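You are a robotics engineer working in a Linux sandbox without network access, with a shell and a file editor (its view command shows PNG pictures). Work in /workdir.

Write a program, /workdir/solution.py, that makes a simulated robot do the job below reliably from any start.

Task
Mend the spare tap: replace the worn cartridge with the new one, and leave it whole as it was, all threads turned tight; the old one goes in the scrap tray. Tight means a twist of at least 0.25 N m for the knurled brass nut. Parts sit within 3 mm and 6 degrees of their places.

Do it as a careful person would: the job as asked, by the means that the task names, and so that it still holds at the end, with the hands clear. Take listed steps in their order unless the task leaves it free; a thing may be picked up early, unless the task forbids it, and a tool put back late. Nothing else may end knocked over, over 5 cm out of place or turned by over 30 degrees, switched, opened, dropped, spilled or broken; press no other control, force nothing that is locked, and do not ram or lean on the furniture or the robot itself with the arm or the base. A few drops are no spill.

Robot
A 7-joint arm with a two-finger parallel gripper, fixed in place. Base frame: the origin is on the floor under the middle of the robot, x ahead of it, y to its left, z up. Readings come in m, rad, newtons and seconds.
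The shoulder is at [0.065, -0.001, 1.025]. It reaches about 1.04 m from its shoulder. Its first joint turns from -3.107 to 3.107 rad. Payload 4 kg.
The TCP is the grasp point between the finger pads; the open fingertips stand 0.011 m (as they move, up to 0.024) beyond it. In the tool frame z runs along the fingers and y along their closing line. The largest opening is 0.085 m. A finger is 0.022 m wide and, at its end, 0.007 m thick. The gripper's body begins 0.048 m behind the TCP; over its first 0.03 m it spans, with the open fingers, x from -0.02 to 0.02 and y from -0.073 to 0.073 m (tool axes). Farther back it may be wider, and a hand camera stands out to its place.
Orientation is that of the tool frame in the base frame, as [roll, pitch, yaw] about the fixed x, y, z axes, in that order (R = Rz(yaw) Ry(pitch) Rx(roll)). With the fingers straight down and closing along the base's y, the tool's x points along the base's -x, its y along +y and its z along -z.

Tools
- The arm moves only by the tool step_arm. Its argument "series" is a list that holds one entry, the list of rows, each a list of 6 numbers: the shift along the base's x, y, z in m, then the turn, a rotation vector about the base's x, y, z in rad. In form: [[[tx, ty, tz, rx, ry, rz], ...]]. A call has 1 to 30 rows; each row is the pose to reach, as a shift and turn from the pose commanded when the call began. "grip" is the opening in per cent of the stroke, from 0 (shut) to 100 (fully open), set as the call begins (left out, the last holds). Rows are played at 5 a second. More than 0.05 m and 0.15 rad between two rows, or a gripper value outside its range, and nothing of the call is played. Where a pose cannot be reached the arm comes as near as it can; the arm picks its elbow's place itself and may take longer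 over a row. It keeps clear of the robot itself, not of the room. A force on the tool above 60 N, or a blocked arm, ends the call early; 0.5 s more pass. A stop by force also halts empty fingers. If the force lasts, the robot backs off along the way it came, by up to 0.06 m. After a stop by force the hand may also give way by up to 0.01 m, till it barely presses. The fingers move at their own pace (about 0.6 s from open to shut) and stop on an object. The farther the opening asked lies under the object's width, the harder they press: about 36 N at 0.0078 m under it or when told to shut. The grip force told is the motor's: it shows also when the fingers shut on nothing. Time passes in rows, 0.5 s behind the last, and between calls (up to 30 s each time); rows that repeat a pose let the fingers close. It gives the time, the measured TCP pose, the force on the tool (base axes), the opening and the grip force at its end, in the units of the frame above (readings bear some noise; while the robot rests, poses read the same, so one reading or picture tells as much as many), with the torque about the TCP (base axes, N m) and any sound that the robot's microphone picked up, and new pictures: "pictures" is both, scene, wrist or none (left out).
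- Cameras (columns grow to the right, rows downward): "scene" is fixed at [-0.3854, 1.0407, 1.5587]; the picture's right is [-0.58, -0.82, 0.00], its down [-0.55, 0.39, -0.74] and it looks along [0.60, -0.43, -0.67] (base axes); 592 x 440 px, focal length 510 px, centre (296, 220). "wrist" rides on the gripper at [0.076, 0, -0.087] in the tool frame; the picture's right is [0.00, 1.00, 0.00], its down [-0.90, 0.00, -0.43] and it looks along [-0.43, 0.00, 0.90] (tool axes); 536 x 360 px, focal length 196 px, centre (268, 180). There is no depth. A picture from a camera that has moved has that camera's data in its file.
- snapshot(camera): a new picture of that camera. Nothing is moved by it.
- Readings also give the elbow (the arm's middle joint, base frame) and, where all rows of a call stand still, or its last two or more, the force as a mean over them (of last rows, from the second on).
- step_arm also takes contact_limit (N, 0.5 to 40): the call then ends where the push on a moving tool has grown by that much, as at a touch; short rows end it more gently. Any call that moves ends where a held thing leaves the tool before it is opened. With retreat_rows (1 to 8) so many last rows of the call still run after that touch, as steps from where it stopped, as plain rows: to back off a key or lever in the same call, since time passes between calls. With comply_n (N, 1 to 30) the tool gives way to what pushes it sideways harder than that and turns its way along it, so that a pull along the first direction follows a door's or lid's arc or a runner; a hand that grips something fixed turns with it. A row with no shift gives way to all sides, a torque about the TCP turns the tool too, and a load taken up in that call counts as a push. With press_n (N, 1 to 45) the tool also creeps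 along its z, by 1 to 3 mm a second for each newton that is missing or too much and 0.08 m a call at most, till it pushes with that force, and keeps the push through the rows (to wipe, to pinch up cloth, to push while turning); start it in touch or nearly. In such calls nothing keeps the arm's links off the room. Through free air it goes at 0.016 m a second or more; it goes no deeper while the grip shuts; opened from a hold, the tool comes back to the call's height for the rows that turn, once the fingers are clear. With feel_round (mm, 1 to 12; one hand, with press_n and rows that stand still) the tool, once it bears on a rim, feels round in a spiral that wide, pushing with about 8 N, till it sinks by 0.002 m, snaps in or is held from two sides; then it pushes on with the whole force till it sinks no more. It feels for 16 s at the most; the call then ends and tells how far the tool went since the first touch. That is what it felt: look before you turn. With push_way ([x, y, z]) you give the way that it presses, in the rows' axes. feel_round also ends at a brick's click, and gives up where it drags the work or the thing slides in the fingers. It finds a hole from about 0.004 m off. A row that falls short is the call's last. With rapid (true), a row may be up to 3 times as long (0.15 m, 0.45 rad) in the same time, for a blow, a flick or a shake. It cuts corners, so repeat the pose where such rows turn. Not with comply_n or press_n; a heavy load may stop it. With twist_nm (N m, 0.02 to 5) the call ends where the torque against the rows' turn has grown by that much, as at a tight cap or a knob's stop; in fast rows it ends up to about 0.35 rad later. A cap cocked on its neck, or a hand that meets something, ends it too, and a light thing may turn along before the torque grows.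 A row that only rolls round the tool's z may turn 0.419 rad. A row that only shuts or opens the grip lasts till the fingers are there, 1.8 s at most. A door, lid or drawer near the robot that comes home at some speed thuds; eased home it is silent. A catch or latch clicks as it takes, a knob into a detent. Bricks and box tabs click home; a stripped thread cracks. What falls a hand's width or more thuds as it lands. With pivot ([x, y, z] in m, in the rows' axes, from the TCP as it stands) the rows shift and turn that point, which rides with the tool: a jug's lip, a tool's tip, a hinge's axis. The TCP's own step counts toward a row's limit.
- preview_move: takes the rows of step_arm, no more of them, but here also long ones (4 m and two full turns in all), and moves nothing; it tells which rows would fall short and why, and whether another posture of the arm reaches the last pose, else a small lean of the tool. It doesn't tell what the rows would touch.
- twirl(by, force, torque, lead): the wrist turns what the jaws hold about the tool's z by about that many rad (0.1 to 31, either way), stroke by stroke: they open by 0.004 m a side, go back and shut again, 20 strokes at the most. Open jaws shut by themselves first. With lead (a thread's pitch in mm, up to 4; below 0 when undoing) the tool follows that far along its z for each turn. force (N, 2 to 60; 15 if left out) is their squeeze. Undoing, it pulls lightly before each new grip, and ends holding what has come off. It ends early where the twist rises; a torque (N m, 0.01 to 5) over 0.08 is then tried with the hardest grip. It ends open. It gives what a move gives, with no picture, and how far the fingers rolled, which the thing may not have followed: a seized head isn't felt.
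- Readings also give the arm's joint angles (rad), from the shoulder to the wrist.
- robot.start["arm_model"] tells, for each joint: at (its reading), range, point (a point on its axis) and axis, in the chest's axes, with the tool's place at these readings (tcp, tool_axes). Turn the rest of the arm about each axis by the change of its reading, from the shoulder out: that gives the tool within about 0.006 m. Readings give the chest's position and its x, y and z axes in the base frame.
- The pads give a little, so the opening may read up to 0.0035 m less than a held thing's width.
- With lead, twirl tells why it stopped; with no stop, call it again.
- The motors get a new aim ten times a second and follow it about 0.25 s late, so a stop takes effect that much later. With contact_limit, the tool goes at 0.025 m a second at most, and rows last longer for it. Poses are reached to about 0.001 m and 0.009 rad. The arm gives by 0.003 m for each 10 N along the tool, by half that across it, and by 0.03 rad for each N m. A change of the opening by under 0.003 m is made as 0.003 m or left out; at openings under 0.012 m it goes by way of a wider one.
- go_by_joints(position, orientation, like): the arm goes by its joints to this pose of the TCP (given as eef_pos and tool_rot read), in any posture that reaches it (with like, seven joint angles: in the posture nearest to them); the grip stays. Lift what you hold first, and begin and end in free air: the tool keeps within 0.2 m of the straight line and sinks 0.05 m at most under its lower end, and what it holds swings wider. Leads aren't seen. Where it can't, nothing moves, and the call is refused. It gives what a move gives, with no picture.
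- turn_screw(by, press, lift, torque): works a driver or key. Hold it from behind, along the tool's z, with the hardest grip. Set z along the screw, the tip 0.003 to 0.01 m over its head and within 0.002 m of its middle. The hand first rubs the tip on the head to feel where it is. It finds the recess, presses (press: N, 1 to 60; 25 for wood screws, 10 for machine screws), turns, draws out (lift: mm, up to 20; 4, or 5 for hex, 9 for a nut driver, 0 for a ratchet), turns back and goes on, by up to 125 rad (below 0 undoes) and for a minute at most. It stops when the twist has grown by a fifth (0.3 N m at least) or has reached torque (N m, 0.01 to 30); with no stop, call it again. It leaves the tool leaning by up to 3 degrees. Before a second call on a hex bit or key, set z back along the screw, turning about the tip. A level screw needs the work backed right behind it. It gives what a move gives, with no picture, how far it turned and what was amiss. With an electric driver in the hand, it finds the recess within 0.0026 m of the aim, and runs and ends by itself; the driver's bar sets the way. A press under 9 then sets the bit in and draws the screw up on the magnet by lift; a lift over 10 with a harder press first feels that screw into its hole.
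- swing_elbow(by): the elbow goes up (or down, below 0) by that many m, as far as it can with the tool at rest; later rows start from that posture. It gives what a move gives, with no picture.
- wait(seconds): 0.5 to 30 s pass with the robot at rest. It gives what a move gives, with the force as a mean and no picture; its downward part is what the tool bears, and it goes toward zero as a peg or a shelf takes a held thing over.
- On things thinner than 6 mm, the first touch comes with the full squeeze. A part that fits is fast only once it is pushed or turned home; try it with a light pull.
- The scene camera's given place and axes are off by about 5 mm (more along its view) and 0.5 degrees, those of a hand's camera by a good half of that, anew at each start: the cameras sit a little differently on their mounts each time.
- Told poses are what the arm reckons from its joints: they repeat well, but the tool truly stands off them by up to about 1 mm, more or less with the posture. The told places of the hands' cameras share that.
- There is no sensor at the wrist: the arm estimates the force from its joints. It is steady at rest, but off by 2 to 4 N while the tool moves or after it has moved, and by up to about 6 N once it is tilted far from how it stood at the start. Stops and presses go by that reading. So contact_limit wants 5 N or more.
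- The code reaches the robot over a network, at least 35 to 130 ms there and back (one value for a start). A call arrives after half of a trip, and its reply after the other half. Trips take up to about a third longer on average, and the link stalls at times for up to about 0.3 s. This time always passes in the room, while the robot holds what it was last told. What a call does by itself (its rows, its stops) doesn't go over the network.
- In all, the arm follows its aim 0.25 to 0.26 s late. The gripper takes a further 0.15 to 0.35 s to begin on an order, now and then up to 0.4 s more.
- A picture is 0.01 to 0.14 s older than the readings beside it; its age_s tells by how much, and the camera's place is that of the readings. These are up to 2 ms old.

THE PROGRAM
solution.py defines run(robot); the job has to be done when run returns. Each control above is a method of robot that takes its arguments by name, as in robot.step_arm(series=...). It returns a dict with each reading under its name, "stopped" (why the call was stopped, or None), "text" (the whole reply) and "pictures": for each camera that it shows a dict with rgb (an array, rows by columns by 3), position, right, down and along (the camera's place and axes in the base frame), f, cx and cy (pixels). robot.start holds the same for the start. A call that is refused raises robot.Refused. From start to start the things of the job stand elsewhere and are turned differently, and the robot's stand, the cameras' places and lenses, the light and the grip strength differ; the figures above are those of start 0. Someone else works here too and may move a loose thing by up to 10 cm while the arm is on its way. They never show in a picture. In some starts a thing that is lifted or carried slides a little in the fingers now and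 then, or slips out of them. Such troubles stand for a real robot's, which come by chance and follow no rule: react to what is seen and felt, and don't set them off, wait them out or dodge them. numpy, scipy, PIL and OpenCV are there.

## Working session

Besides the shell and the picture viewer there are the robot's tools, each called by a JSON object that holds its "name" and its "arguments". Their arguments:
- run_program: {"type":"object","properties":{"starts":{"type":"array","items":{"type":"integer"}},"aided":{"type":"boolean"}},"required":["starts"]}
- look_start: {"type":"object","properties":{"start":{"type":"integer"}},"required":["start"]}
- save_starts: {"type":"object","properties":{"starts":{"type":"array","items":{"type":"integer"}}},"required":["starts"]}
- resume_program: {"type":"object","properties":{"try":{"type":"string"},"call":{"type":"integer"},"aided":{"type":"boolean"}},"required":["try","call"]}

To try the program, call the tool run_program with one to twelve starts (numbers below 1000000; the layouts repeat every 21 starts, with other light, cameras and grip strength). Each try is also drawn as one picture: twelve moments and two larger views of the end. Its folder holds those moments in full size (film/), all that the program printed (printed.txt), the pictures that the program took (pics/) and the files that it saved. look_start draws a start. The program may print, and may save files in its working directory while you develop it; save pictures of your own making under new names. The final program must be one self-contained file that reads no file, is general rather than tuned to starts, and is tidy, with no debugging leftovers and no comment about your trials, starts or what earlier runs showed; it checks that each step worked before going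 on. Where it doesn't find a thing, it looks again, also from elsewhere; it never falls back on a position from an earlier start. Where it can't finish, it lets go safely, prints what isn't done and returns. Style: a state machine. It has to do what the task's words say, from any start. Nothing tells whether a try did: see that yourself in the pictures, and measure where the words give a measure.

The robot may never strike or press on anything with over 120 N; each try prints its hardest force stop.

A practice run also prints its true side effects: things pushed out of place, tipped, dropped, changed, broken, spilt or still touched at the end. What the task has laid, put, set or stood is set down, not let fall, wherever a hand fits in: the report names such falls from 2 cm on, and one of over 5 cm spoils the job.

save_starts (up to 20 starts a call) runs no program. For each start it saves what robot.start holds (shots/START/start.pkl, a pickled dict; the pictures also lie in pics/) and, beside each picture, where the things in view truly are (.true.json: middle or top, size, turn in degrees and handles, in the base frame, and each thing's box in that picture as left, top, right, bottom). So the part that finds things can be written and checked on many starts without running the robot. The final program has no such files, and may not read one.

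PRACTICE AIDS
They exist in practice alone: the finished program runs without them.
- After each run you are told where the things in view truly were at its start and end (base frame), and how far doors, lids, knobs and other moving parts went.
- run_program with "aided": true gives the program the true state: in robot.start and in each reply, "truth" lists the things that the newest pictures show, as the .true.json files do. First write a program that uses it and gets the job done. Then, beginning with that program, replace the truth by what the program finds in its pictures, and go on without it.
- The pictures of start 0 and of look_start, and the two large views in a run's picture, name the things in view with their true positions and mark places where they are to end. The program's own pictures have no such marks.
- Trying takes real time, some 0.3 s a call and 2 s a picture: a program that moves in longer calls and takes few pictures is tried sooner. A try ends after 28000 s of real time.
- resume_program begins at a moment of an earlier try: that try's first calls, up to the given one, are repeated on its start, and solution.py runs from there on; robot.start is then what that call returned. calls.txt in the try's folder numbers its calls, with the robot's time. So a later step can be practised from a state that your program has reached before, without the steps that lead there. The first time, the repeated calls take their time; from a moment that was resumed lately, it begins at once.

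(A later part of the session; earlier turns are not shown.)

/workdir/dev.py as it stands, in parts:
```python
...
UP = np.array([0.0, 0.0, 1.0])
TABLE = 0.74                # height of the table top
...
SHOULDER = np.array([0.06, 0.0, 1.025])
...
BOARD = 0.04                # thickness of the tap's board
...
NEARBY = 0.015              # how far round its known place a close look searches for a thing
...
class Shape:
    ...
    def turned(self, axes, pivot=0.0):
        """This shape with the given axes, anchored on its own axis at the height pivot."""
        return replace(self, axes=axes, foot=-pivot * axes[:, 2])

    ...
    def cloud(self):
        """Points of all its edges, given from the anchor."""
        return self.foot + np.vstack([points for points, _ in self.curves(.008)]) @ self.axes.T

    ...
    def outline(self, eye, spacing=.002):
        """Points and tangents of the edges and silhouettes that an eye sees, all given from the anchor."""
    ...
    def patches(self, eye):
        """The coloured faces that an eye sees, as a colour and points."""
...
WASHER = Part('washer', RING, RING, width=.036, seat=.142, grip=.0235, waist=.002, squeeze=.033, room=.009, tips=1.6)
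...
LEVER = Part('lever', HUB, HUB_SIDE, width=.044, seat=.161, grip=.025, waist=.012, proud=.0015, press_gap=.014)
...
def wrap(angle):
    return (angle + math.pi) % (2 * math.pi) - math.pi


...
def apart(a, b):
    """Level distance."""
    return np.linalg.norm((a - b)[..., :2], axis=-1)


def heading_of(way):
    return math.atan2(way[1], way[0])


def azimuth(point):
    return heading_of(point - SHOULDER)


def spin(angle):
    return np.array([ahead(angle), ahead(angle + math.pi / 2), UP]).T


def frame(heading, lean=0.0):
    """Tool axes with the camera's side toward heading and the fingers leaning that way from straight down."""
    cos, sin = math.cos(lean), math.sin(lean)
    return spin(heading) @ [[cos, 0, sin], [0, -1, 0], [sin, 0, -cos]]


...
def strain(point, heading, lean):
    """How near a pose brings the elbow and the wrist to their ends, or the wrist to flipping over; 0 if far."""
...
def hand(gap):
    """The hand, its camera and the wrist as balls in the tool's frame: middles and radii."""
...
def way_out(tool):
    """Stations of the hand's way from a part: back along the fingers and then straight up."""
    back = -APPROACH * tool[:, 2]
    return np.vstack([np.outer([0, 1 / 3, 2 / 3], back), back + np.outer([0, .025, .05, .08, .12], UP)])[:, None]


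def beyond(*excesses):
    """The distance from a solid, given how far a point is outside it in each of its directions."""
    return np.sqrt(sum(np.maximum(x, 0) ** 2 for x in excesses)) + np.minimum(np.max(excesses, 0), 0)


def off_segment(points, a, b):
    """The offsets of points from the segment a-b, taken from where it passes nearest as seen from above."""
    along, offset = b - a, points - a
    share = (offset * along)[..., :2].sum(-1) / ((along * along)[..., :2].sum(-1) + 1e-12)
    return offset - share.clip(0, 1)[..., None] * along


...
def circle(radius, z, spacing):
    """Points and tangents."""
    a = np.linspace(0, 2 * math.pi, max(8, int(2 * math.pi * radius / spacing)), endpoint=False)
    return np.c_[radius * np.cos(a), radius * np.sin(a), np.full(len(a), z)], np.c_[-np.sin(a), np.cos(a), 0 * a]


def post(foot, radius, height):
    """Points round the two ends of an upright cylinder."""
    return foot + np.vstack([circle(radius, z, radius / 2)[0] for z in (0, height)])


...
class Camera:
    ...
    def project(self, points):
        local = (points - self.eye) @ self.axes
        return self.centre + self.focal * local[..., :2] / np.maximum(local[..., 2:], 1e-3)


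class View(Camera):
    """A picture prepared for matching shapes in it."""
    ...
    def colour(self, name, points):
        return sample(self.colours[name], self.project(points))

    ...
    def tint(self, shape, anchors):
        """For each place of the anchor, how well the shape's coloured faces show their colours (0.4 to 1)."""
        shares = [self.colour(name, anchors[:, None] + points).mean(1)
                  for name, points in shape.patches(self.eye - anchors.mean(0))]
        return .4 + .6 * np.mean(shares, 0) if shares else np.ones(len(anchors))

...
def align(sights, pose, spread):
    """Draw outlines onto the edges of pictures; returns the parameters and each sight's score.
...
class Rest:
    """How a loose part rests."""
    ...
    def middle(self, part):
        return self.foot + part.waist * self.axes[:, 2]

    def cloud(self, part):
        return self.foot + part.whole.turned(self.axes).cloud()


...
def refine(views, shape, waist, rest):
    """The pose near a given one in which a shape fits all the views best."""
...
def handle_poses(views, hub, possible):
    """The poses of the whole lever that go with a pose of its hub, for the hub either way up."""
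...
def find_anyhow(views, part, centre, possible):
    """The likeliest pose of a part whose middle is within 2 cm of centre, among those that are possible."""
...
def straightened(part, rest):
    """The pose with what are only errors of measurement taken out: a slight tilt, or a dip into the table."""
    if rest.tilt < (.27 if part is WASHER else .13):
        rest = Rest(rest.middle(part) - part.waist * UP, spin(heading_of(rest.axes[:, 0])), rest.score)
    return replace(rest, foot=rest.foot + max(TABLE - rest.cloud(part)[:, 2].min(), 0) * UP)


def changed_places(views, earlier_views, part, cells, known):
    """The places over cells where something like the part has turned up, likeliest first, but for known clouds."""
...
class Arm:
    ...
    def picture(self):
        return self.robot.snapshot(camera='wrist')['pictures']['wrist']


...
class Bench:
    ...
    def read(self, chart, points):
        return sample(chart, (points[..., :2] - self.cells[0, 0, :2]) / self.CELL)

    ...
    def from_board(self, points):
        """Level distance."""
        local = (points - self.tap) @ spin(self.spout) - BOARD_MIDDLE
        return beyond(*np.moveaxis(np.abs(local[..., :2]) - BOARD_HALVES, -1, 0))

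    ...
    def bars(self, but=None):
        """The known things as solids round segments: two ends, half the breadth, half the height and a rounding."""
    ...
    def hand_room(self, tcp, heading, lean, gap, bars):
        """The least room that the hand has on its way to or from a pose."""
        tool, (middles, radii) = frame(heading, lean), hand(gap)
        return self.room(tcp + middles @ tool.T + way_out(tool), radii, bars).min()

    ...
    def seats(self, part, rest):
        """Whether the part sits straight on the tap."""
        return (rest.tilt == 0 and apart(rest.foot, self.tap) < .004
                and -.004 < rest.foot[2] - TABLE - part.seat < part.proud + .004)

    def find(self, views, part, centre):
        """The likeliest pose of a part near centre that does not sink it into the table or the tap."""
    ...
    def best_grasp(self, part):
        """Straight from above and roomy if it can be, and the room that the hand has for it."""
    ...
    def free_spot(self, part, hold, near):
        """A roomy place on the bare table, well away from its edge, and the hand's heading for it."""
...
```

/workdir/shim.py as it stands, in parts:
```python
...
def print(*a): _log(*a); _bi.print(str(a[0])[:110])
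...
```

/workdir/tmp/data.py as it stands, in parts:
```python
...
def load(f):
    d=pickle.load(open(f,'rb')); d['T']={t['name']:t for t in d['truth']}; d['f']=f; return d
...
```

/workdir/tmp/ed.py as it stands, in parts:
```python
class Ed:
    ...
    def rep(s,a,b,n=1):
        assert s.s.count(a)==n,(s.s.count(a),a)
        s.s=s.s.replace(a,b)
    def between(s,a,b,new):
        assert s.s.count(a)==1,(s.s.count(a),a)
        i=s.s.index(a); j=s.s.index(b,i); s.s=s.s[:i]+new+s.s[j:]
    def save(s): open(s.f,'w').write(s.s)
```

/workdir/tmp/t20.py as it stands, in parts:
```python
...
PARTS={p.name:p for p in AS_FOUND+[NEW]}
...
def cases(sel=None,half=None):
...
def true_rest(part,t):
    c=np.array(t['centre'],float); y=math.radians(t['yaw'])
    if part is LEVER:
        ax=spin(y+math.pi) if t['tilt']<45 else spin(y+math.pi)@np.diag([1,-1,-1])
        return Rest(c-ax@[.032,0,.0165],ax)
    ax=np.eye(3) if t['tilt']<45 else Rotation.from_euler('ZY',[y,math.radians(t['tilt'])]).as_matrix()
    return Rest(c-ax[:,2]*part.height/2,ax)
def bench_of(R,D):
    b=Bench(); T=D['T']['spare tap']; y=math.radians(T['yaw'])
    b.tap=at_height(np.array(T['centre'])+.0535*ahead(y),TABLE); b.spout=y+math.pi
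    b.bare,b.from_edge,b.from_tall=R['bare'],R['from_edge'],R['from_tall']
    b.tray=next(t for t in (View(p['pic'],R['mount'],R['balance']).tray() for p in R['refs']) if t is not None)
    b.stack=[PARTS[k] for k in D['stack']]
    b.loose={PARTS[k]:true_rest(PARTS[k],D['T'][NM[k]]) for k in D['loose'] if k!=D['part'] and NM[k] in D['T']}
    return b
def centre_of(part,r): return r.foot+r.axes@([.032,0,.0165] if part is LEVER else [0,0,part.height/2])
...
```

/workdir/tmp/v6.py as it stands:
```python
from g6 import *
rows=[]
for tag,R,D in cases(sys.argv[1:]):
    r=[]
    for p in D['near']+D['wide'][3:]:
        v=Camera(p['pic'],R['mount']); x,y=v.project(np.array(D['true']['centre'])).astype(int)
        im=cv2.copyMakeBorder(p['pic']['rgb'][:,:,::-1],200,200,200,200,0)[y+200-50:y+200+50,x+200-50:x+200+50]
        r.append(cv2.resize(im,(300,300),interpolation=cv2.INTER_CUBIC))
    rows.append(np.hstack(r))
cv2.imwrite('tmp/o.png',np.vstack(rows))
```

View /workdir/tmp/o.png

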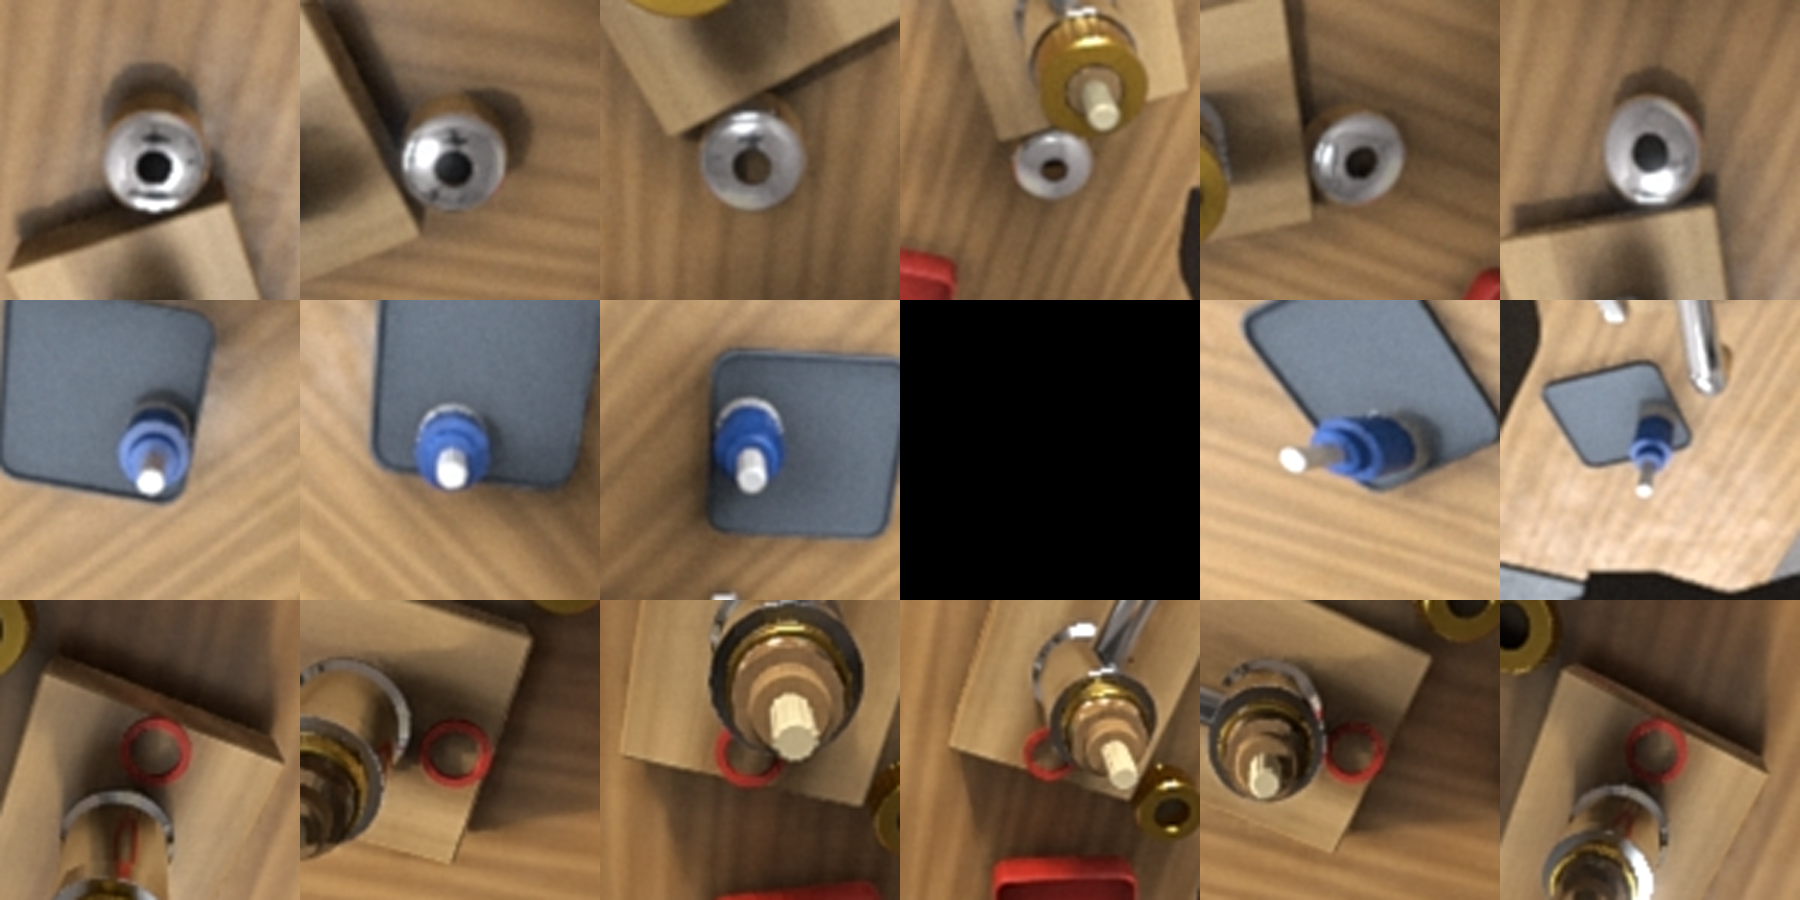

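```bash
cd /workdir; cat /tmp/bash_jobs.1000/d305c02d7345/rc; tail -n 6 tmp/b.txt; cat > tmp/t22.py <<'E'
from t20 import *
for tag,R,D in cases(['106:2','110:1','109:1','108:6','111:4']):
    part=PARTS[D['part']]; t=D['true']; b=bench_of(R,D); tr=true_rest(part,t); c=tr.middle(part)
    mk=lambda L:[View(p['pic'],R['mount'],R['balance']) for p in L]
    near=mk(D['near'])
    known=[post(b.tap+.11*UP,.03,.085)]+[r.cloud(p) for p,r in b.loose.items()]
    cells=b.cells[(b.from_edge>0)&(apart(b.cells,SHOULDER)<1.05)]
    P=list(islice(changed_places(mk(D['wide']),mk(R['refs']),part,cells,known),4))
    print(tag,[np.round((p-c)*1000).astype(int).tolist() for p in P],[round(float(apart(p,b.tray_floor)),2) for p in P])
    r=refine(near,part.whole,part.waist,tr); print('  from truth',round(r.score,2),np.round((r.middle(part)-c)*1000,1),round(math.degrees(r.tilt),1))
    r=find_anyhow(near,part,c,lambda r:True); print('  any',round(r.score,2),np.round((r.middle(part)-c)*1000,1),round(math.degrees(r.tilt),1))
    r=b.find(near,part,c); print('  find',round(r.score,2),np.round((r.middle(part)-c)*1000,1),round(math.degrees(r.tilt),1))
E
python3 tmp/t22.py
```

```text
108:7 worn  0.42*   -   0.00  0.09  [ 0 -1  0] tilt 62/62  3s
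109:2 dome 0.56* 0.33  0.21  0.00  [-1 -1  0] tilt 35/34  5s
110:2 dome   -   0.51* 0.51* 0.20  [ 0 -1  1] tilt 179/180  1s
110:4 washe 0.44*   -   0.24  0.31  [ 0 -1 -2] tilt 18/26  4s
110:6 worn  0.32  0.38* 0.38* 0.00  [0 0 0] tilt 90/90  5s
111:1 lever   -   0.53* 0.61* 0.17  [1 1 1] tilt 174/176  11s
106:2 [[-6, 2, 7], [19, -23, -15], [29, 12, -15], [-11, 37, -15]] [0.22, 0.19, 0.22, 0.26]
  from truth 0.4 [ 0.2  0.6 -3.8] 8.7
  any 0.41 [ 0.3  0.6 -3.9] 8.6
  find 0.36 [-4.2  3.   6.3] 13.0
108:6 [[7, 6, 0], [-23, -14, 14], [122, -19, -28], [42, 1, -38]] [0.18, 0.19, 0.08, 0.15]
  from truth 0.41 [ 0.  -1.3 -0.4] 3.7
  any 0.41 [ 0.  -1.3 -0.4] 3.7
  find 0.41 [ 0.  -1.3 -0.4] 0.0
109:1 [[-7, 1, 5], [-37, 21, -17], [28, -4, -17], [-67, 41, -17]] [0.29, 0.32, 0.26, 0.36]
  from truth 0.24 [-1.4 -2.1 -6.2] 168.5
  any 0.28 [-2.1 -2.3 -4. ] 141.5
  find 0.28 [-2.1 -2.3 -0.5] 141.5
110:1 [[6, 1, -8], [-19, 26, -8], [-39, 56, -8], [1, -34, 30]] [0.27, 0.3, 0.33, 0.23]
  from truth 0.44 [ 0.3 -0.4 -1.4] 7.6
  any 0.44 [ 0.3 -0.5 -1.5] 7.5
  find 0.44 [ 0.3 -0.5  3.3] 7.6
111:4 [[55, -30, -102], [-75, 200, -130], [95, -110, -140], [-175, 240, -140]] [0.24, 0.48, 0.16, 0.56]
  from truth 0.36 [-0.6  0.4 -0.8] 2.7
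  any 0.36 [-0.6  0.4 -0.8] 2.7
  find 0.36 [-0.6  0.4 -0.8] 0.0cat: /tmp/bash_jobs.1000/d305c02d7345/rc: No such file or directory
```

```bash
cd /workdir; tail -n 3 tmp/b.txt; cat > tmp/t23.py <<'E'
from t20 import *
for tag,R,D in cases(['109:1']):
    part=LEVER; t=D['true']; b=bench_of(R,D)
    near=[View(p['pic'],R['mount'],R['balance']) for p in D['near']]
    c=np.array(t['centre'])
    for y in (t['yaw'],t['yaw']+180):
      for s in (1,-1):
        ax=Rotation.from_euler('ZYX',[y,9.3,90*s],degrees=True).as_matrix()
        tr=Rest(c-ax@[.032,0,.0165],ax)
        r=refine(near,part.whole,part.waist,tr); print(y,s,round(r.score,2),np.round((r.middle(part)-tr.middle(part))*1000,1),round(math.degrees(r.tilt),1), np.round([v.tint(part.whole.turned(r.axes),r.foot[None])[0] for v in near],2))
        if r.score>.25:
            print(' centre',r.middle(part), b.find(near,part,r.middle(part)).score)
            ims=[]
            for v in near:
                x,yy=v.project(c).astype(int); im=cv2.resize(cv2.copyMakeBorder(v.picture['rgb'][:,:,::-1],200,200,200,200,0)[yy+150:yy+250,x+150:x+250],(500,500),interpolation=cv2.INTER_CUBIC)
                P,_=part.whole.turned(r.axes).outline(v.eye-r.foot,.003)
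                for p in (v.project(r.foot+P)-[x-50,yy-50]+.5)*5: cv2.circle(im,tuple(map(int,p)),2,(0,255,0),-1)
                ims.append(im)
            cv2.imwrite('tmp/o.png',np.hstack(ims))
E
python3 tmp/t23.py
```

```text
111:3 nut 0.16  0.44* 0.44* 0.44* [0 0 0] tilt 0/0  6s
111:5 washe   -   0.46* 0.46* 0.19  [ 0  1 -1] tilt 0/0  3s
111:7 new c   -   0.44* 0.43* 0.44* [0 0 1] tilt 90/90  7s
-20.0 1 0.09 [ 3.1 -2.7  0.6] 77.7 [0.56 0.5  0.4 ]
-20.0 -1 0.15 [-1.4  2.7  7. ] 91.6 [0.67 0.56 0.51]
160.0 1 0.21 [ 0.4  0.1 -0.6] 90.2 [0.61 0.4  0.5 ]
160.0 -1 0.15 [ 1.2  1.7 -3.8] 94.5 [0.74 0.4  0.58]
```

View /workdir/tmp/o.png

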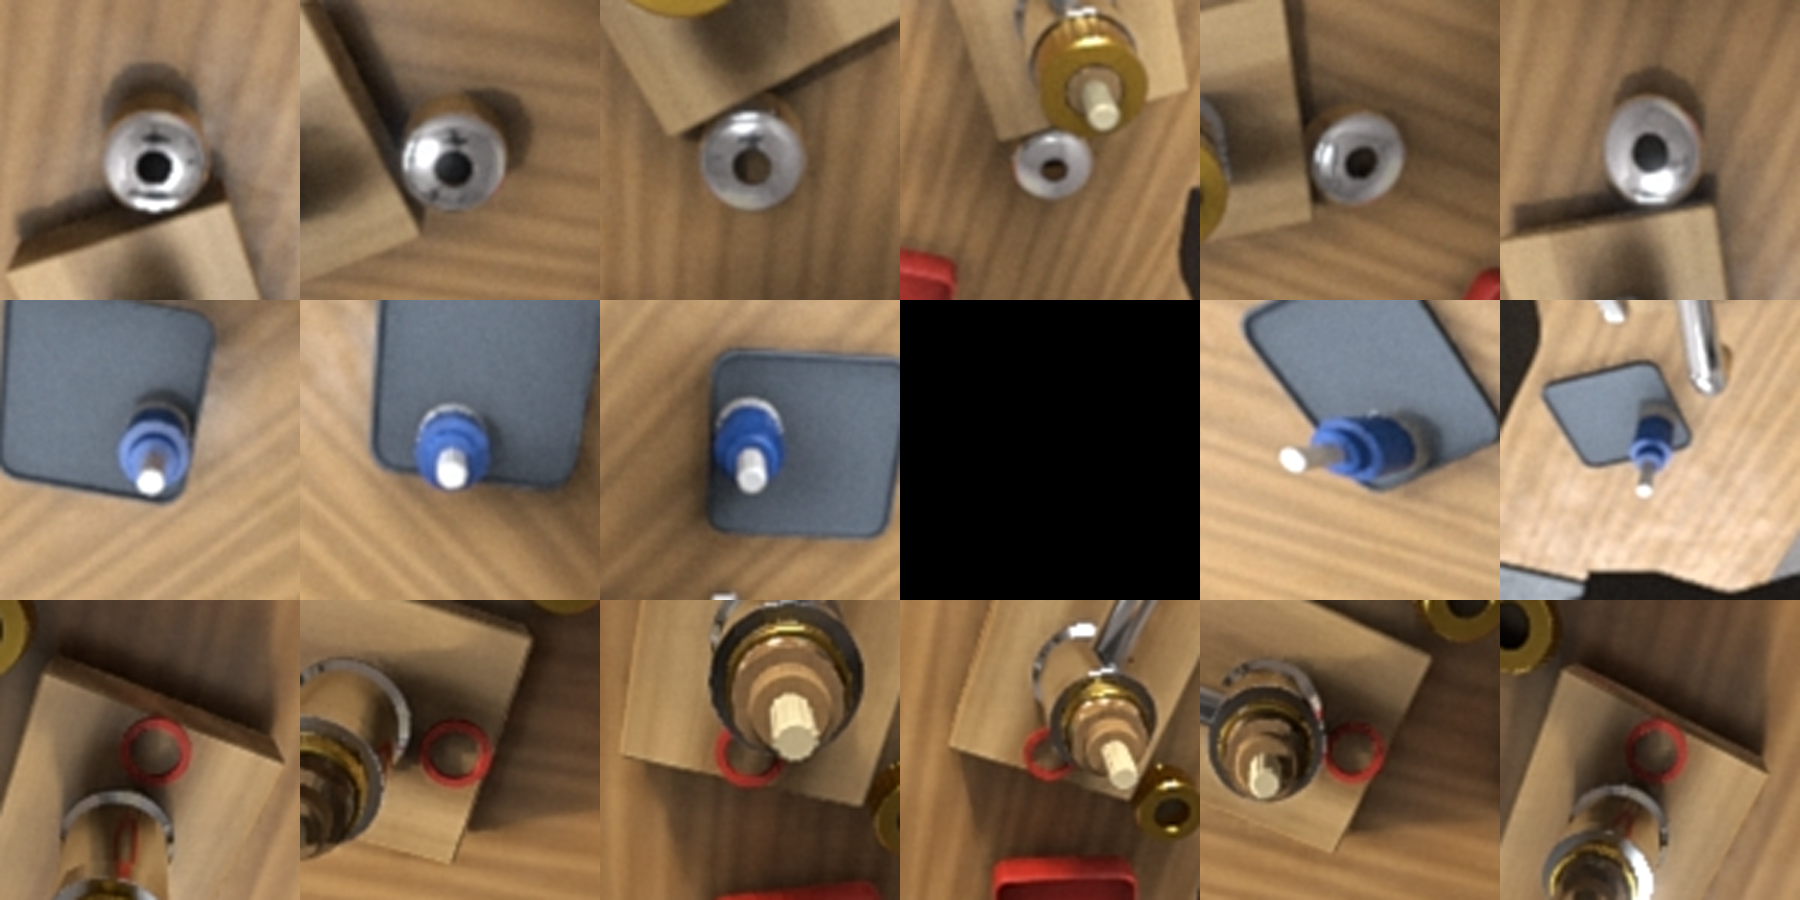

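```bash
cd /workdir/tmp; cp ../dev.py ../dev_v6a.py; python3 - <<'E'
from ed import Ed
e=Ed()
e.rep('''        shares = [self.colour(name, anchors[:, None] + points).mean(1)
                  for name, points in shape.patches(self.eye - anchors.mean(0))]
''','''        mirrors_wood = ('grey', 'dot') if abs(shape.axes[2, 2]) < .4 else ()
        shares = [np.full(len(anchors), .65) if name in mirrors_wood
                  else self.colour(name, anchors[:, None] + points).mean(1)
                  for name, points in shape.patches(self.eye - anchors.mean(0))]
''')
e.between('def refine(','def handle_poses(','''def refine(views, shape, waist, rest, sway=.15):
    """The pose near a given one in which a shape fits all the views best; its tilt may be off by about sway."""
    for _ in range(2):
        middle, start = rest.foot + waist * rest.axes[:, 2], shape.turned(rest.axes, waist)
        q, scores = align([(view, *start.outline(view.eye - middle, .003)) for view in views],
                          lambda q: (middle + q[:3], Rotation.from_rotvec(q[3:]).as_matrix()),
                          (.005, .005, .005, sway, sway, .15))
        axes = Rotation.from_rotvec(q[3:]).as_matrix() @ rest.axes
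        foot = middle + q[:3] - waist * axes[:, 2]
        rest = Rest(foot, axes, np.mean([score * view.tint(shape.turned(axes), foot[None])[0]
                                         for view, score in zip(views, scores)]))
    return rest


def levelled(views, part, rest):
    """The upright pose that fits nearly as well as a slightly tilted one, else the pose as it is."""
    if rest.tilt > .35:
        return rest
    level = Rest(rest.middle(part) - part.waist * UP, spin(heading_of(rest.axes[:, 0])))
    level = refine(views, part.whole, part.waist, level, sway=1e-6)
    if level.score < .85 * rest.score and rest.tilt > .13:
        return rest
    return Rest(level.foot, spin(heading_of(level.axes[:, 0])), max(level.score, rest.score))


''')
e.rep('''    return max(filter(possible, rests), key=lambda rest: rest.score, default=Rest(centre))
''','''    rests = (levelled(views, part, rest) for rest in sorted(rests, key=lambda rest: -rest.score))
    return next(filter(possible, rests), Rest(centre))
''')
e.between('def straightened(','def changed_places(','')
e.rep('''        return straightened(part, rest)
''','''        return replace(rest, foot=rest.foot + max(TABLE - rest.cloud(part)[:, 2].min(), 0) * UP)
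''')
e.rep('''            return rest.score * .85 ** sum(apart(rest.foot, miss) < NEARBY for miss in bench.misses)
''','''            red_on_red = part is WASHER and apart(rest.foot, bench.tray_floor) < .1
            return rest.score * .85 ** (2 * red_on_red + sum(apart(rest.foot, miss) < NEARBY for miss in bench.misses))
''')
e.save()
E
cd ..; cat tmp/ed.py; python3 tmp/t20.py - 106:2 110:1 109:1 107:3 108:2 103:5 110:4 108:4 111:4
```

```text
class Ed:
    def __init__(s,f='/workdir/dev.py'): s.f=f; s.s=open(f).read()
    def rep(s,a,b,n=1):
        assert s.s.count(a)==n,(s.s.count(a),a)
        s.s=s.s.replace(a,b)
    def between(s,a,b,new):
        assert s.s.count(a)==1,(s.s.count(a),a)
        i=s.s.index(a); j=s.s.index(b,i); s.s=s.s[:i]+new+s.s[j:]
    def save(s): open(s.f,'w').write(s.s)
103:5 washe 0.23  0.52* 0.49  0.16  [-1 -2  1] tilt 22/17  4s
106:2 dome 0.24  0.42* 0.41* 0.22  [-1 -1  0] tilt 0/0  2s
107:3 dome 0.53* 0.00  0.00    -   [ 0 -1  0] tilt 15/16  7s
108:2 dome 0.54* 0.27  [0 0 0] tilt 17/18  16s
108:4 nut 0.38*   -     -     -   [ 0 -1  0] tilt 0/5 seat 10s
109:1 lever 0.18  0.27* 0.28  0.28  [-21   9   1] tilt 90/90  19s
110:1 lever   -   0.44* 0.44* 0.22  [ 2 -1  0] tilt 0/0  9s
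110:4 washe 0.44*   -   0.24  0.31  [ 0 -1 -2] tilt 18/26  6s
111:4 washe 0.37* 0.22    -   0.36  [-1  0 -1] tilt 0/0 seat 5s
```

```bash
cd /workdir; cat > tmp/t24.py <<'E'
from t20 import *
rests={**pickle.load(open('tmp/rests0.pkl','rb')),**pickle.load(open('tmp/rests1.pkl','rb'))}
for tag,R,D in cases(sys.argv[2:],None if sys.argv[1]=='-' else int(sys.argv[1])):
    part=PARTS[D['part']]; t=D['true']; b=bench_of(R,D); r=Rest(*rests[tag])
    if np.linalg.norm(centre_of(part,r)-t['centre'])>.008: r=true_rest(part,t)
    b.stack=[p for p in b.stack if p is not part]
    if b.seats(part,r): continue
    b.loose[part]=r; t0=time.time()
    print(tag,part.name[:5],'tilt %d'%math.degrees(r.tilt),np.round(((r.middle(part)-b.tap)@spin(b.spout))*1000).astype(int),'r%.2f'%apart(r.foot,SHOULDER),end=' ')
    try:
        g,room=b.best_grasp(part); t1=time.time()
        print('| turn %.1f lean %.2f rel %.2f gap %d room %d cost %d str %d (%.1fs)'%(g.heading-azimuth(r.foot),g.lean,g.hold.lean,g.gap*1000,room*1000,g.cost*1000,1000*strain(g.tcp,g.heading,g.lean),t1-t0),end=' ')
        del b.loose[part]
        s,h=b.free_spot(part,g.hold,g.tcp); print('| spot r%.2f turn %.1f (%.1fs)'%(apart(s,SHOULDER),h-azimuth(s),time.time()-t1))
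    except Stuck as e: print('STUCK',e,'%.1fs'%(time.time()-t0))
E
python3 tmp/t24.py 0 > tmp/a.txt 2>&1 & python3 tmp/t24.py 1 > tmp/b.txt 2>&1; wait; sort tmp/a.txt tmp/b.txt | cut -c1-170
```

```text
100:1 lever tilt 173 [ 115 -455   15] r0.88 | turn 0.4 lean 0.70 rel 0.58 gap 61 room 48 cost 127 str 0 (0.7s) | spot r0.62 turn 0.7 (0.9s)
100:2 dome tilt 0 [   8 -114   19] r0.56 | turn -0.8 lean 0.00 rel 0.00 gap 74 room 35 cost 0 str 0 (0.1s) | spot r0.56 turn -1.4 (0.8s)
100:3 nut tilt 0 [-115 -263   16] r0.59 | turn 0.0 lean 0.00 rel 0.00 gap 66 room 30 cost 0 str 0 (0.1s) | spot r0.62 turn 0.0 (0.9s)
100:4 washe tilt 0 [-33 -96   1] r0.51 STUCK the fingers cannot get at the washer 3.0s
100:5 worn  tilt 38 [ -7   0 144] r0.49 | turn -0.8 lean 0.00 rel -0.17 gap 79 room 4 cost 38 str 0 (0.5s) | spot r0.60 turn 0.0 (0.6s)
100:6 worn  tilt 90 [ -64 -126   17] r0.49 | turn 1.4 lean 0.00 rel 0.00 gap 85 room 9 cost 55 str 0 (4.6s) | spot r0.60 turn -0.3 (0.8s)
100:7 new c tilt 90 [-37  91  17] r0.42 | turn 2.0 lean -0.37 rel 1.20 gap 52 room 10 cost 43 str 0 (0.8s) | spot r0.64 turn 1.1 (1.4s)
101:1 lever tilt 173 [ -40 -150   15] r0.67 | turn -1.5 lean -0.37 rel 1.20 gap 63 room 37 cost 90 str 0 (0.9s) | spot r0.68 turn 0.7 (1.1s)
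101:2 dome tilt 35 [ -2  14 159] r0.60 | turn 2.4 lean 0.00 rel 0.61 gap 73 room 8 cost 50 str 0 (0.3s) | spot r0.67 turn -0.7 (1.0s)
101:3 dome tilt 0 [-160 -131   19] r0.58 | turn 1.0 lean 0.00 rel 0.00 gap 74 room 32 cost 0 str 0 (0.2s) | spot r0.65 turn -1.1 (0.9s)
101:4 nut tilt 177 [  -2 -239   14] r0.76 | turn -2.5 lean -0.37 rel 1.20 gap 67 room 9 cost 86 str 0 (1.0s) | spot r0.67 turn -0.3 (0.8s)
101:5 washe tilt 0 [  6 -92   2] r0.66 | turn -0.8 lean 0.00 rel 0.00 gap 45 room 8 cost 0 str 0 (0.5s) | spot r0.67 turn 0.0 (1.0s)
101:6 worn  tilt 93 [ 46 106  19] r0.59 | turn 1.1 lean 0.00 rel -0.06 gap 52 room 7 cost 0 str 0 (1.3s) | spot r0.67 turn 0.0 (0.7s)
101:7 new c tilt 89 [146  47  57] r0.68 | turn -1.4 lean 0.70 rel 0.70 gap 85 room 25 cost 127 str 0 (3.7s) | spot r0.67 turn -0.7 (0.9s)
102:1 lever tilt 170 [ -13 -140   16] r0.78 | turn -0.9 lean 0.70 rel 0.63 gap 64 room 16 cost 135 str 0 (4.0s) | spot r0.64 turn -0.7 (0.9s)
102:2 dome tilt 22 [  2   7 160] r0.65 | turn -2.9 lean 0.00 rel 0.38 gap 76 room 8 cost 54 str 0 (0.5s) | spot r0.62 turn 0.7 (0.9s)
103:1 lever tilt 177 [-76  96  16] r0.64 | turn -2.2 lean -0.37 rel 1.20 gap 62 room 23 cost 86 str 0 (0.8s) | spot r0.55 turn 0.3 (0.9s)
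103:2 dome tilt 0 [-18  98  19] r0.60 | turn 0.0 lean 1.20 rel 1.20 gap 74 room 14 cost 64 str 0 (4.3s) | spot r0.55 turn 0.4 (0.9s)
103:3 nut tilt 0 [-76 172  16] r0.58 | turn 1.2 lean 0.00 rel 0.00 gap 66 room 23 cost 0 str 0 (0.3s) | spot r0.57 turn -2.1 (1.2s)
103:4 washe tilt 25 [  6   1 150] r0.67 | turn 2.0 lean 0.00 rel 0.44 gap 54 room 4 cost 65 str 0 (0.7s) STUCK there is no room to set the washer down 6.4s
103:5 washe tilt 22 [-111   75    8] r0.68 STUCK the fingers cannot get at the washer 12.6s
103:6 worn  tilt 61 [ -7   0 143] r0.67 | turn -1.0 lean 0.00 rel 1.07 gap 52 room 4 cost 50 str 18 (0.6s) | spot r0.52 turn 0.7 (0.8s)
104:1 lever tilt 170 [-181   47   16] r0.40 | turn 2.0 lean -0.37 rel 1.13 gap 64 room 9 cost 92 str 1 (1.8s) | spot r0.58 turn 1.4 (0.9s)
104:2 dome tilt 34 [-13  -5 158] r0.50 | turn -1.7 lean 0.00 rel 0.60 gap 73 room 7 cost 50 str 0 (0.4s) | spot r0.61 turn 1.8 (0.8s)
105:1 lever tilt 175 [  75 -360   14] r0.92 | turn 0.4 lean 0.90 rel 0.92 gap 63 room 89 cost 133 str 1 (0.7s) | spot r0.57 turn 0.4 (0.9s)
105:3 nut tilt 177 [-228 -264   14] r0.73 | turn -2.0 lean -0.37 rel 1.18 gap 67 room 32 cost 85 str 0 (0.8s) | spot r0.61 turn 0.7 (1.0s)
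105:4 washe tilt 0 [ -53 -121    1] r0.65 | turn -0.2 lean 0.00 rel 0.00 gap 45 room 26 cost 0 str 0 (0.3s) | spot r0.67 turn 0.0 (0.8s)
105:5 worn  tilt 0 [  25 -117   21] r0.69 | turn -0.4 lean 0.00 rel 0.00 gap 52 room 34 cost 0 str 0 (0.1s) | spot r0.61 turn 0.0 (0.8s)
106:1 lever tilt 171 [ 112 -105   15] r0.69 | turn 0.2 lean 0.30 rel 0.31 gap 64 room 18 cost 131 str 0 (2.9s) | spot r0.62 turn -0.7 (0.7s)
106:2 dome tilt 0 [-104   33   19] r0.60 | turn -1.2 lean 0.00 rel 0.00 gap 74 room 16 cost 0 str 0 (0.3s) | spot r0.59 turn -0.7 (0.7s)
106:3 nut tilt 0 [-55  19  55] r0.59 | turn 1.6 lean 0.60 rel 0.60 gap 66 room 19 cost 52 str 0 (2.5s) | spot r0.62 turn 0.7 (0.7s)
106:4 washe tilt 0 [-185   88    1] r0.59 | turn 0.8 lean 0.00 rel 0.00 gap 45 room 27 cost 0 str 0 (0.3s) | spot r0.62 turn -0.7 (1.0s)
106:5 worn  tilt 0 [ -48 -128   21] r0.73 | turn 0.8 lean 0.50 rel 0.50 gap 52 room 16 cost 50 str 0 (1.1s) | spot r0.63 turn -1.8 (0.5s)
106:6 new c tilt 0 [311 -82  27] r0.69 | turn 0.0 lean 0.00 rel 0.00 gap 52 room 81 cost 0 str 0 (0.2s) | spot r0.51 turn 0.0 (0.6s)
107:2 lever tilt 173 [-129   70   15] r0.55 | turn -0.6 lean -0.37 rel 1.15 gap 63 room 37 cost 90 str 0 (0.6s) | spot r0.58 turn 0.3 (0.8s)
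107:3 dome tilt 15 [ -1  -5 160] r0.52 | turn 0.3 lean 0.00 rel 0.27 gap 74 room 5 cost 41 str 0 (0.5s) | spot r0.61 turn 0.0 (0.6s)
107:5 dome tilt 179 [-111   12   24] r0.58 | turn -1.4 lean -0.18 rel 1.20 gap 74 room 2 cost 92 str 0 (12.6s) | spot r0.50 turn -0.7 (1.2s)
107:7 nut tilt 178 [ -32 -183   14] r0.69 | turn -1.6 lean -0.37 rel 1.18 gap 66 room 30 cost 84 str 0 (0.7s) | spot r0.50 turn -0.7 (1.7s)
107:8 washe tilt 0 [-51  92   1] r0.49 | turn 0.8 lean 1.00 rel 1.00 gap 45 room 16 cost 60 str 0 (3.6s) | spot r0.50 turn -0.7 (0.9s)
107:9 worn  tilt 59 [  1   8 143] r0.53 | turn 0.5 lean 0.00 rel 0.54 gap 52 room 8 cost 65 str 0 (0.9s) | spot r0.50 turn 1.1 (0.8s)
108:2 dome tilt 17 [  4   5 159] r0.58 | turn 1.8 lean 0.00 rel 0.31 gap 73 room 7 cost 50 str 0 (0.3s) | spot r0.68 turn 0.4 (0.6s)
108:3 dome tilt 0 [ -84 -276   19] r0.82 | turn 0.0 lean 0.40 rel 0.40 gap 74 room 113 cost 48 str 0 (0.1s) | spot r0.68 turn 0.4 (0.8s)
108:5 nut tilt 0 [ -80 -100   16] r0.66 | turn -0.8 lean 0.00 rel 0.00 gap 66 room 15 cost 0 str 0 (0.4s) | spot r0.68 turn 0.0 (0.8s)
108:6 washe tilt 0 [-56   0  42] r0.56 | turn 1.2 lean 0.70 rel 0.70 gap 45 room 20 cost 54 str 0 (2.3s) | spot r0.56 turn 0.0 (0.9s)
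108:7 worn  tilt 62 [ -8  -2 143] r0.58 | turn 1.5 lean 0.00 rel 0.49 gap 52 room 4 cost 50 str 0 (0.7s) | spot r0.56 turn 1.1 (0.7s)
109:1 lever tilt 180 [89 82 21] r0.47 | turn 0.0 lean 0.50 rel 0.50 gap 61 room 5 cost 135 str 8 (10.4s) | spot r0.55 turn -1.1 (0.7s)
109:2 dome tilt 35 [ -6  12 159] r0.56 | turn -2.5 lean 0.00 rel 0.61 gap 76 room 5 cost 43 str 0 (0.3s) | spot r0.59 turn 1.4 (0.6s)
110:1 lever tilt 7 [   3 -144   15] r0.60 | turn -1.4 lean 0.00 rel 0.13 gap 61 room 32 cost 40 str 0 (0.3s) | spot r0.62 turn -0.7 (0.7s)
110:2 dome tilt 179 [-119 -205   24] r0.65 | turn 1.2 lean -0.37 rel 1.20 gap 74 room 47 cost 84 str 0 (0.5s) | spot r0.62 turn 1.4 (0.9s)
110:3 nut tilt 0 [-128 -102   16] r0.55 | turn -2.0 lean 0.00 rel 0.00 gap 66 room 16 cost 0 str 0 (0.3s) | spot r0.60 turn -1.4 (0.7s)
110:4 washe tilt 18 [ -3  -3 149] r0.46 | turn -1.0 lean 0.00 rel 0.32 gap 53 room 4 cost 66 str 0 (0.8s) STUCK there is no room to set the washer down 6.5s
110:5 washe tilt 0 [ 84 -94   1] r0.58 | turn -0.4 lean 0.00 rel 0.00 gap 45 room 10 cost 0 str 0 (0.4s) | spot r0.65 turn 0.0 (0.8s)
110:6 worn  tilt 90 [-126    4   18] r0.42 | turn -1.9 lean 0.00 rel 0.00 gap 85 room 5 cost 49 str 0 (5.0s) | spot r0.59 turn 0.0 (0.6s)
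110:7 new c tilt 89 [-47 -97  18] r0.55 | turn -1.7 lean -0.18 rel 1.20 gap 43 room 2 cost 68 str 0 (7.6s) | spot r0.62 turn 1.4 (0.8s)
111:1 lever tilt 174 [226 -68  15] r0.83 STUCK the fingers cannot get at the lever 3.7s
111:2 dome tilt 178 [-237    6   24] r0.64 | turn 2.6 lean -0.37 rel 1.18 gap 74 room 27 cost 84 str 0 (0.9s) | spot r0.64 turn 1.4 (0.8s)
111:3 nut tilt 0 [-115    5   16] r0.64 | turn -2.4 lean 0.00 rel 0.00 gap 66 room 4 cost 0 str 0 (0.2s) | spot r0.66 turn 0.7 (0.6s)
111:5 washe tilt 0 [-161   13    1] r0.63 | turn 1.2 lean 0.00 rel 0.00 gap 45 room 10 cost 0 str 0 (0.3s) | spot r0.62 turn -1.1 (0.6s)
111:6 worn  tilt 89 [-112  -80   18] r0.75 | turn -0.2 lean 0.30 rel 0.31 gap 43 room 7 cost 61 str 0 (3.0s) | spot r0.62 turn 0.4 (0.6s)
111:7 new c tilt 90 [318 199  23] r0.71 | turn -2.9 lean -0.37 rel 1.20 gap 59 room 153 cost 55 str 0 (0.5s) | spot r0.67 turn 0.0 (0.6s)
```

```bash
cd /workdir; cat > tmp/t25.py <<'E'
from t20 import *
rests={**pickle.load(open('tmp/rests0.pkl','rb')),**pickle.load(open('tmp/rests1.pkl','rb'))}
def why(b,g,bars):
    tool,(m,r)=frame(g.heading,g.lean),hand(g.gap); P=g.tcp+m@tool.T+way_out(tool)
    a,bb,half,tall,ro=(np.array(c) for c in zip(*bars)); o=off_segment(P[...,None,:],a,bb)
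    th=(beyond(apart(o,0)-half,np.abs(o[...,2])-tall)-ro)-r[:,None]
    h=P[...,2]-r-TABLE+.0025
    return 'things %d(bar %d ball %d) board %d table %d tall %d'%(th.min()*1000,np.unravel_index(th.argmin(),th.shape)[2],np.unravel_index(th.argmin(),th.shape)[1]//2,1000*np.maximum(b.from_board(P)-r,20*(h-BOARD)).min(),20000*h.min(),1000*(b.read(b.from_tall,P)-r+.2*h-.02).min())
if __name__=='__main__':
 for tag,R,D in cases(sys.argv[1:]):
    part=PARTS[D['part']]; t=D['true']; b=bench_of(R,D); r=Rest(*rests[tag])
    b.stack=[p for p in b.stack if p is not part]; b.loose[part]=r; bars=b.bars(part)
    L=lambda p:np.round(((p-b.tap)@spin(b.spout))*1000).astype(int)
    print(tag,{p.name:(L(x.foot),L(b.tap+.08*x.axes[:,0])) for p,x in b.loose.items()},'tray',L(b.tray_floor),'out',round(wrap(azimuth(r.foot)-b.spout),2),len(bars))
    G=[g for lean in (-.37,-.18,0,.3,.5,.7,.9,1.1) for h in np.arange(0,6.28,.2) for g in (toppled_grasps if r.tilt else upright_grasps)(part,r,h,lean) if strain(g.tcp,g.heading,g.lean)<.17]
    G.sort(key=lambda g:-b.hand_room(g.tcp,g.heading,g.lean,g.gap,bars))
    for g in G[:4]: print('  ',round(wrap(g.heading-b.spout),1),g.lean,round(g.gap,3),why(b,g,bars))
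E
python3 tmp/t25.py 100:4 103:5 111:1 103:2 107:8; python3 tmp/v6.py 100:4 103:5 111:1
```

```text
100:4 {'new cartridge': (array([384,  69,   6]), array([-22, -77,   0])), 'lever': (array([ 115, -455,   28]), array([80,  4,  0])), 'dome': (array([  11, -114,    0]), array([-22, -77,   0])), 'nut': (array([-115, -264,    0]), array([-22, -77,   0])), 'washer': (array([-33, -96,  -1]), array([ 56, -57,   0]))} tray [-157 -159    4] out -0.74 16
   0.3 0.9 0.045 things -2(bar 14 ball 3) board 0 table 67 tall 329
   0.3 0.9 0.043 things -2(bar 14 ball 3) board 1 table 63 tall 330
   0.1 0.9 0.045 things -2(bar 7 ball 7) board -3 table 67 tall 332
   2.5 0.3 0.043 things 0(bar 14 ball 6) board -3 table 59 tall 260
103:2 {'new cartridge': (array([ 255, -147,    6]), array([-80,  -7,   0])), 'lever': (array([-78,  96,  28]), array([-80,   1,   0])), 'dome': (array([-18,  98,   0]), array([26, 76,  0]))} tray [-173  267    4] out -2.17 16
   -2.1 1.1 0.074 things 14(bar 14 ball 3) board 17 table 372 tall 281
   -2.1 1.1 0.063 things 13(bar 14 ball 3) board 17 table 343 tall 280
   -2.3 1.1 0.063 things 20(bar 14 ball 3) board 11 table 343 tall 273
   -2.3 1.1 0.074 things 22(bar 14 ball 3) board 10 table 372 tall 273
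103:5 {'new cartridge': (array([ 255, -147,    6]), array([-80,  -7,   0])), 'lever': (array([-78,  96,  28]), array([-80,   1,   0])), 'dome': (array([-18,  97,   0]), array([-80,  -7,   0])), 'nut': (array([-76, 171,   0]), array([-80,  -7,   0])), 'washer': (array([-111,   76,    6]), array([-31, -67, -31]))} tray [-173  267    4] out -2.27 16
   -3.1 0 0.053 things -3(bar 12 ball 6) board 17 table 205 tall 211
   -2.9 0.3 0.053 things -3(bar 13 ball 0) board -1 table 155 tall 211
   2.9 -0.18 0.052 things -3(bar 13 ball 3) board 31 table 172 tall 221
   -1.9 -0.18 0.054 things -4(bar 13 ball 0) board 0 table 180 tall 158
107:8 {'new cartridge': (array([ 128, -197,    6]), array([-76,  26,   0])), 'lever': (array([-124,   86,   28]), array([-59,  55,   0])), 'dome': (array([-112,   27,   42]), array([ -8, -80,   0])), 'nut': (array([ -32, -183,   30]), array([ 78, -17,   0])), 'washer': (array([-51,  92,  -1]), array([ 76, -26,   0]))} tray [-113  380    4] out -2.47 16
   -1.7 1.1 0.045 things 21(bar 12 ball 3) board 18 table 60 tall 245
   -1.7 1.1 0.043 things 22(bar 12 ball 3) board 18 table 57 tall 245
   -1.5 1.1 0.043 things 16(bar 12 ball 9) board 18 table 57 tall 241
   -1.5 1.1 0.045 things 16(bar 12 ball 9) board 18 table 60 tall 240
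111:1 {'new cartridge': (array([354, 171,   6]), array([-52, -60,   0])), 'lever': (array([225, -68,  27]), array([69, 40,  7]))} tray [-237  133    4] out -1.02 16
   1.7 -0.37 0.063 things -4(bar 1 ball 13) board 20 table 540 tall 117
   1.7 -0.37 0.054 things -4(bar 1 ball 13) board 24 table 502 tall 114
   1.7 -0.37 0.063 things -5(bar 1 ball 13) board 20 table 465 tall 115
   1.7 -0.37 0.054 things -5(bar 1 ball 13) board 24 table 427 tall 112
```

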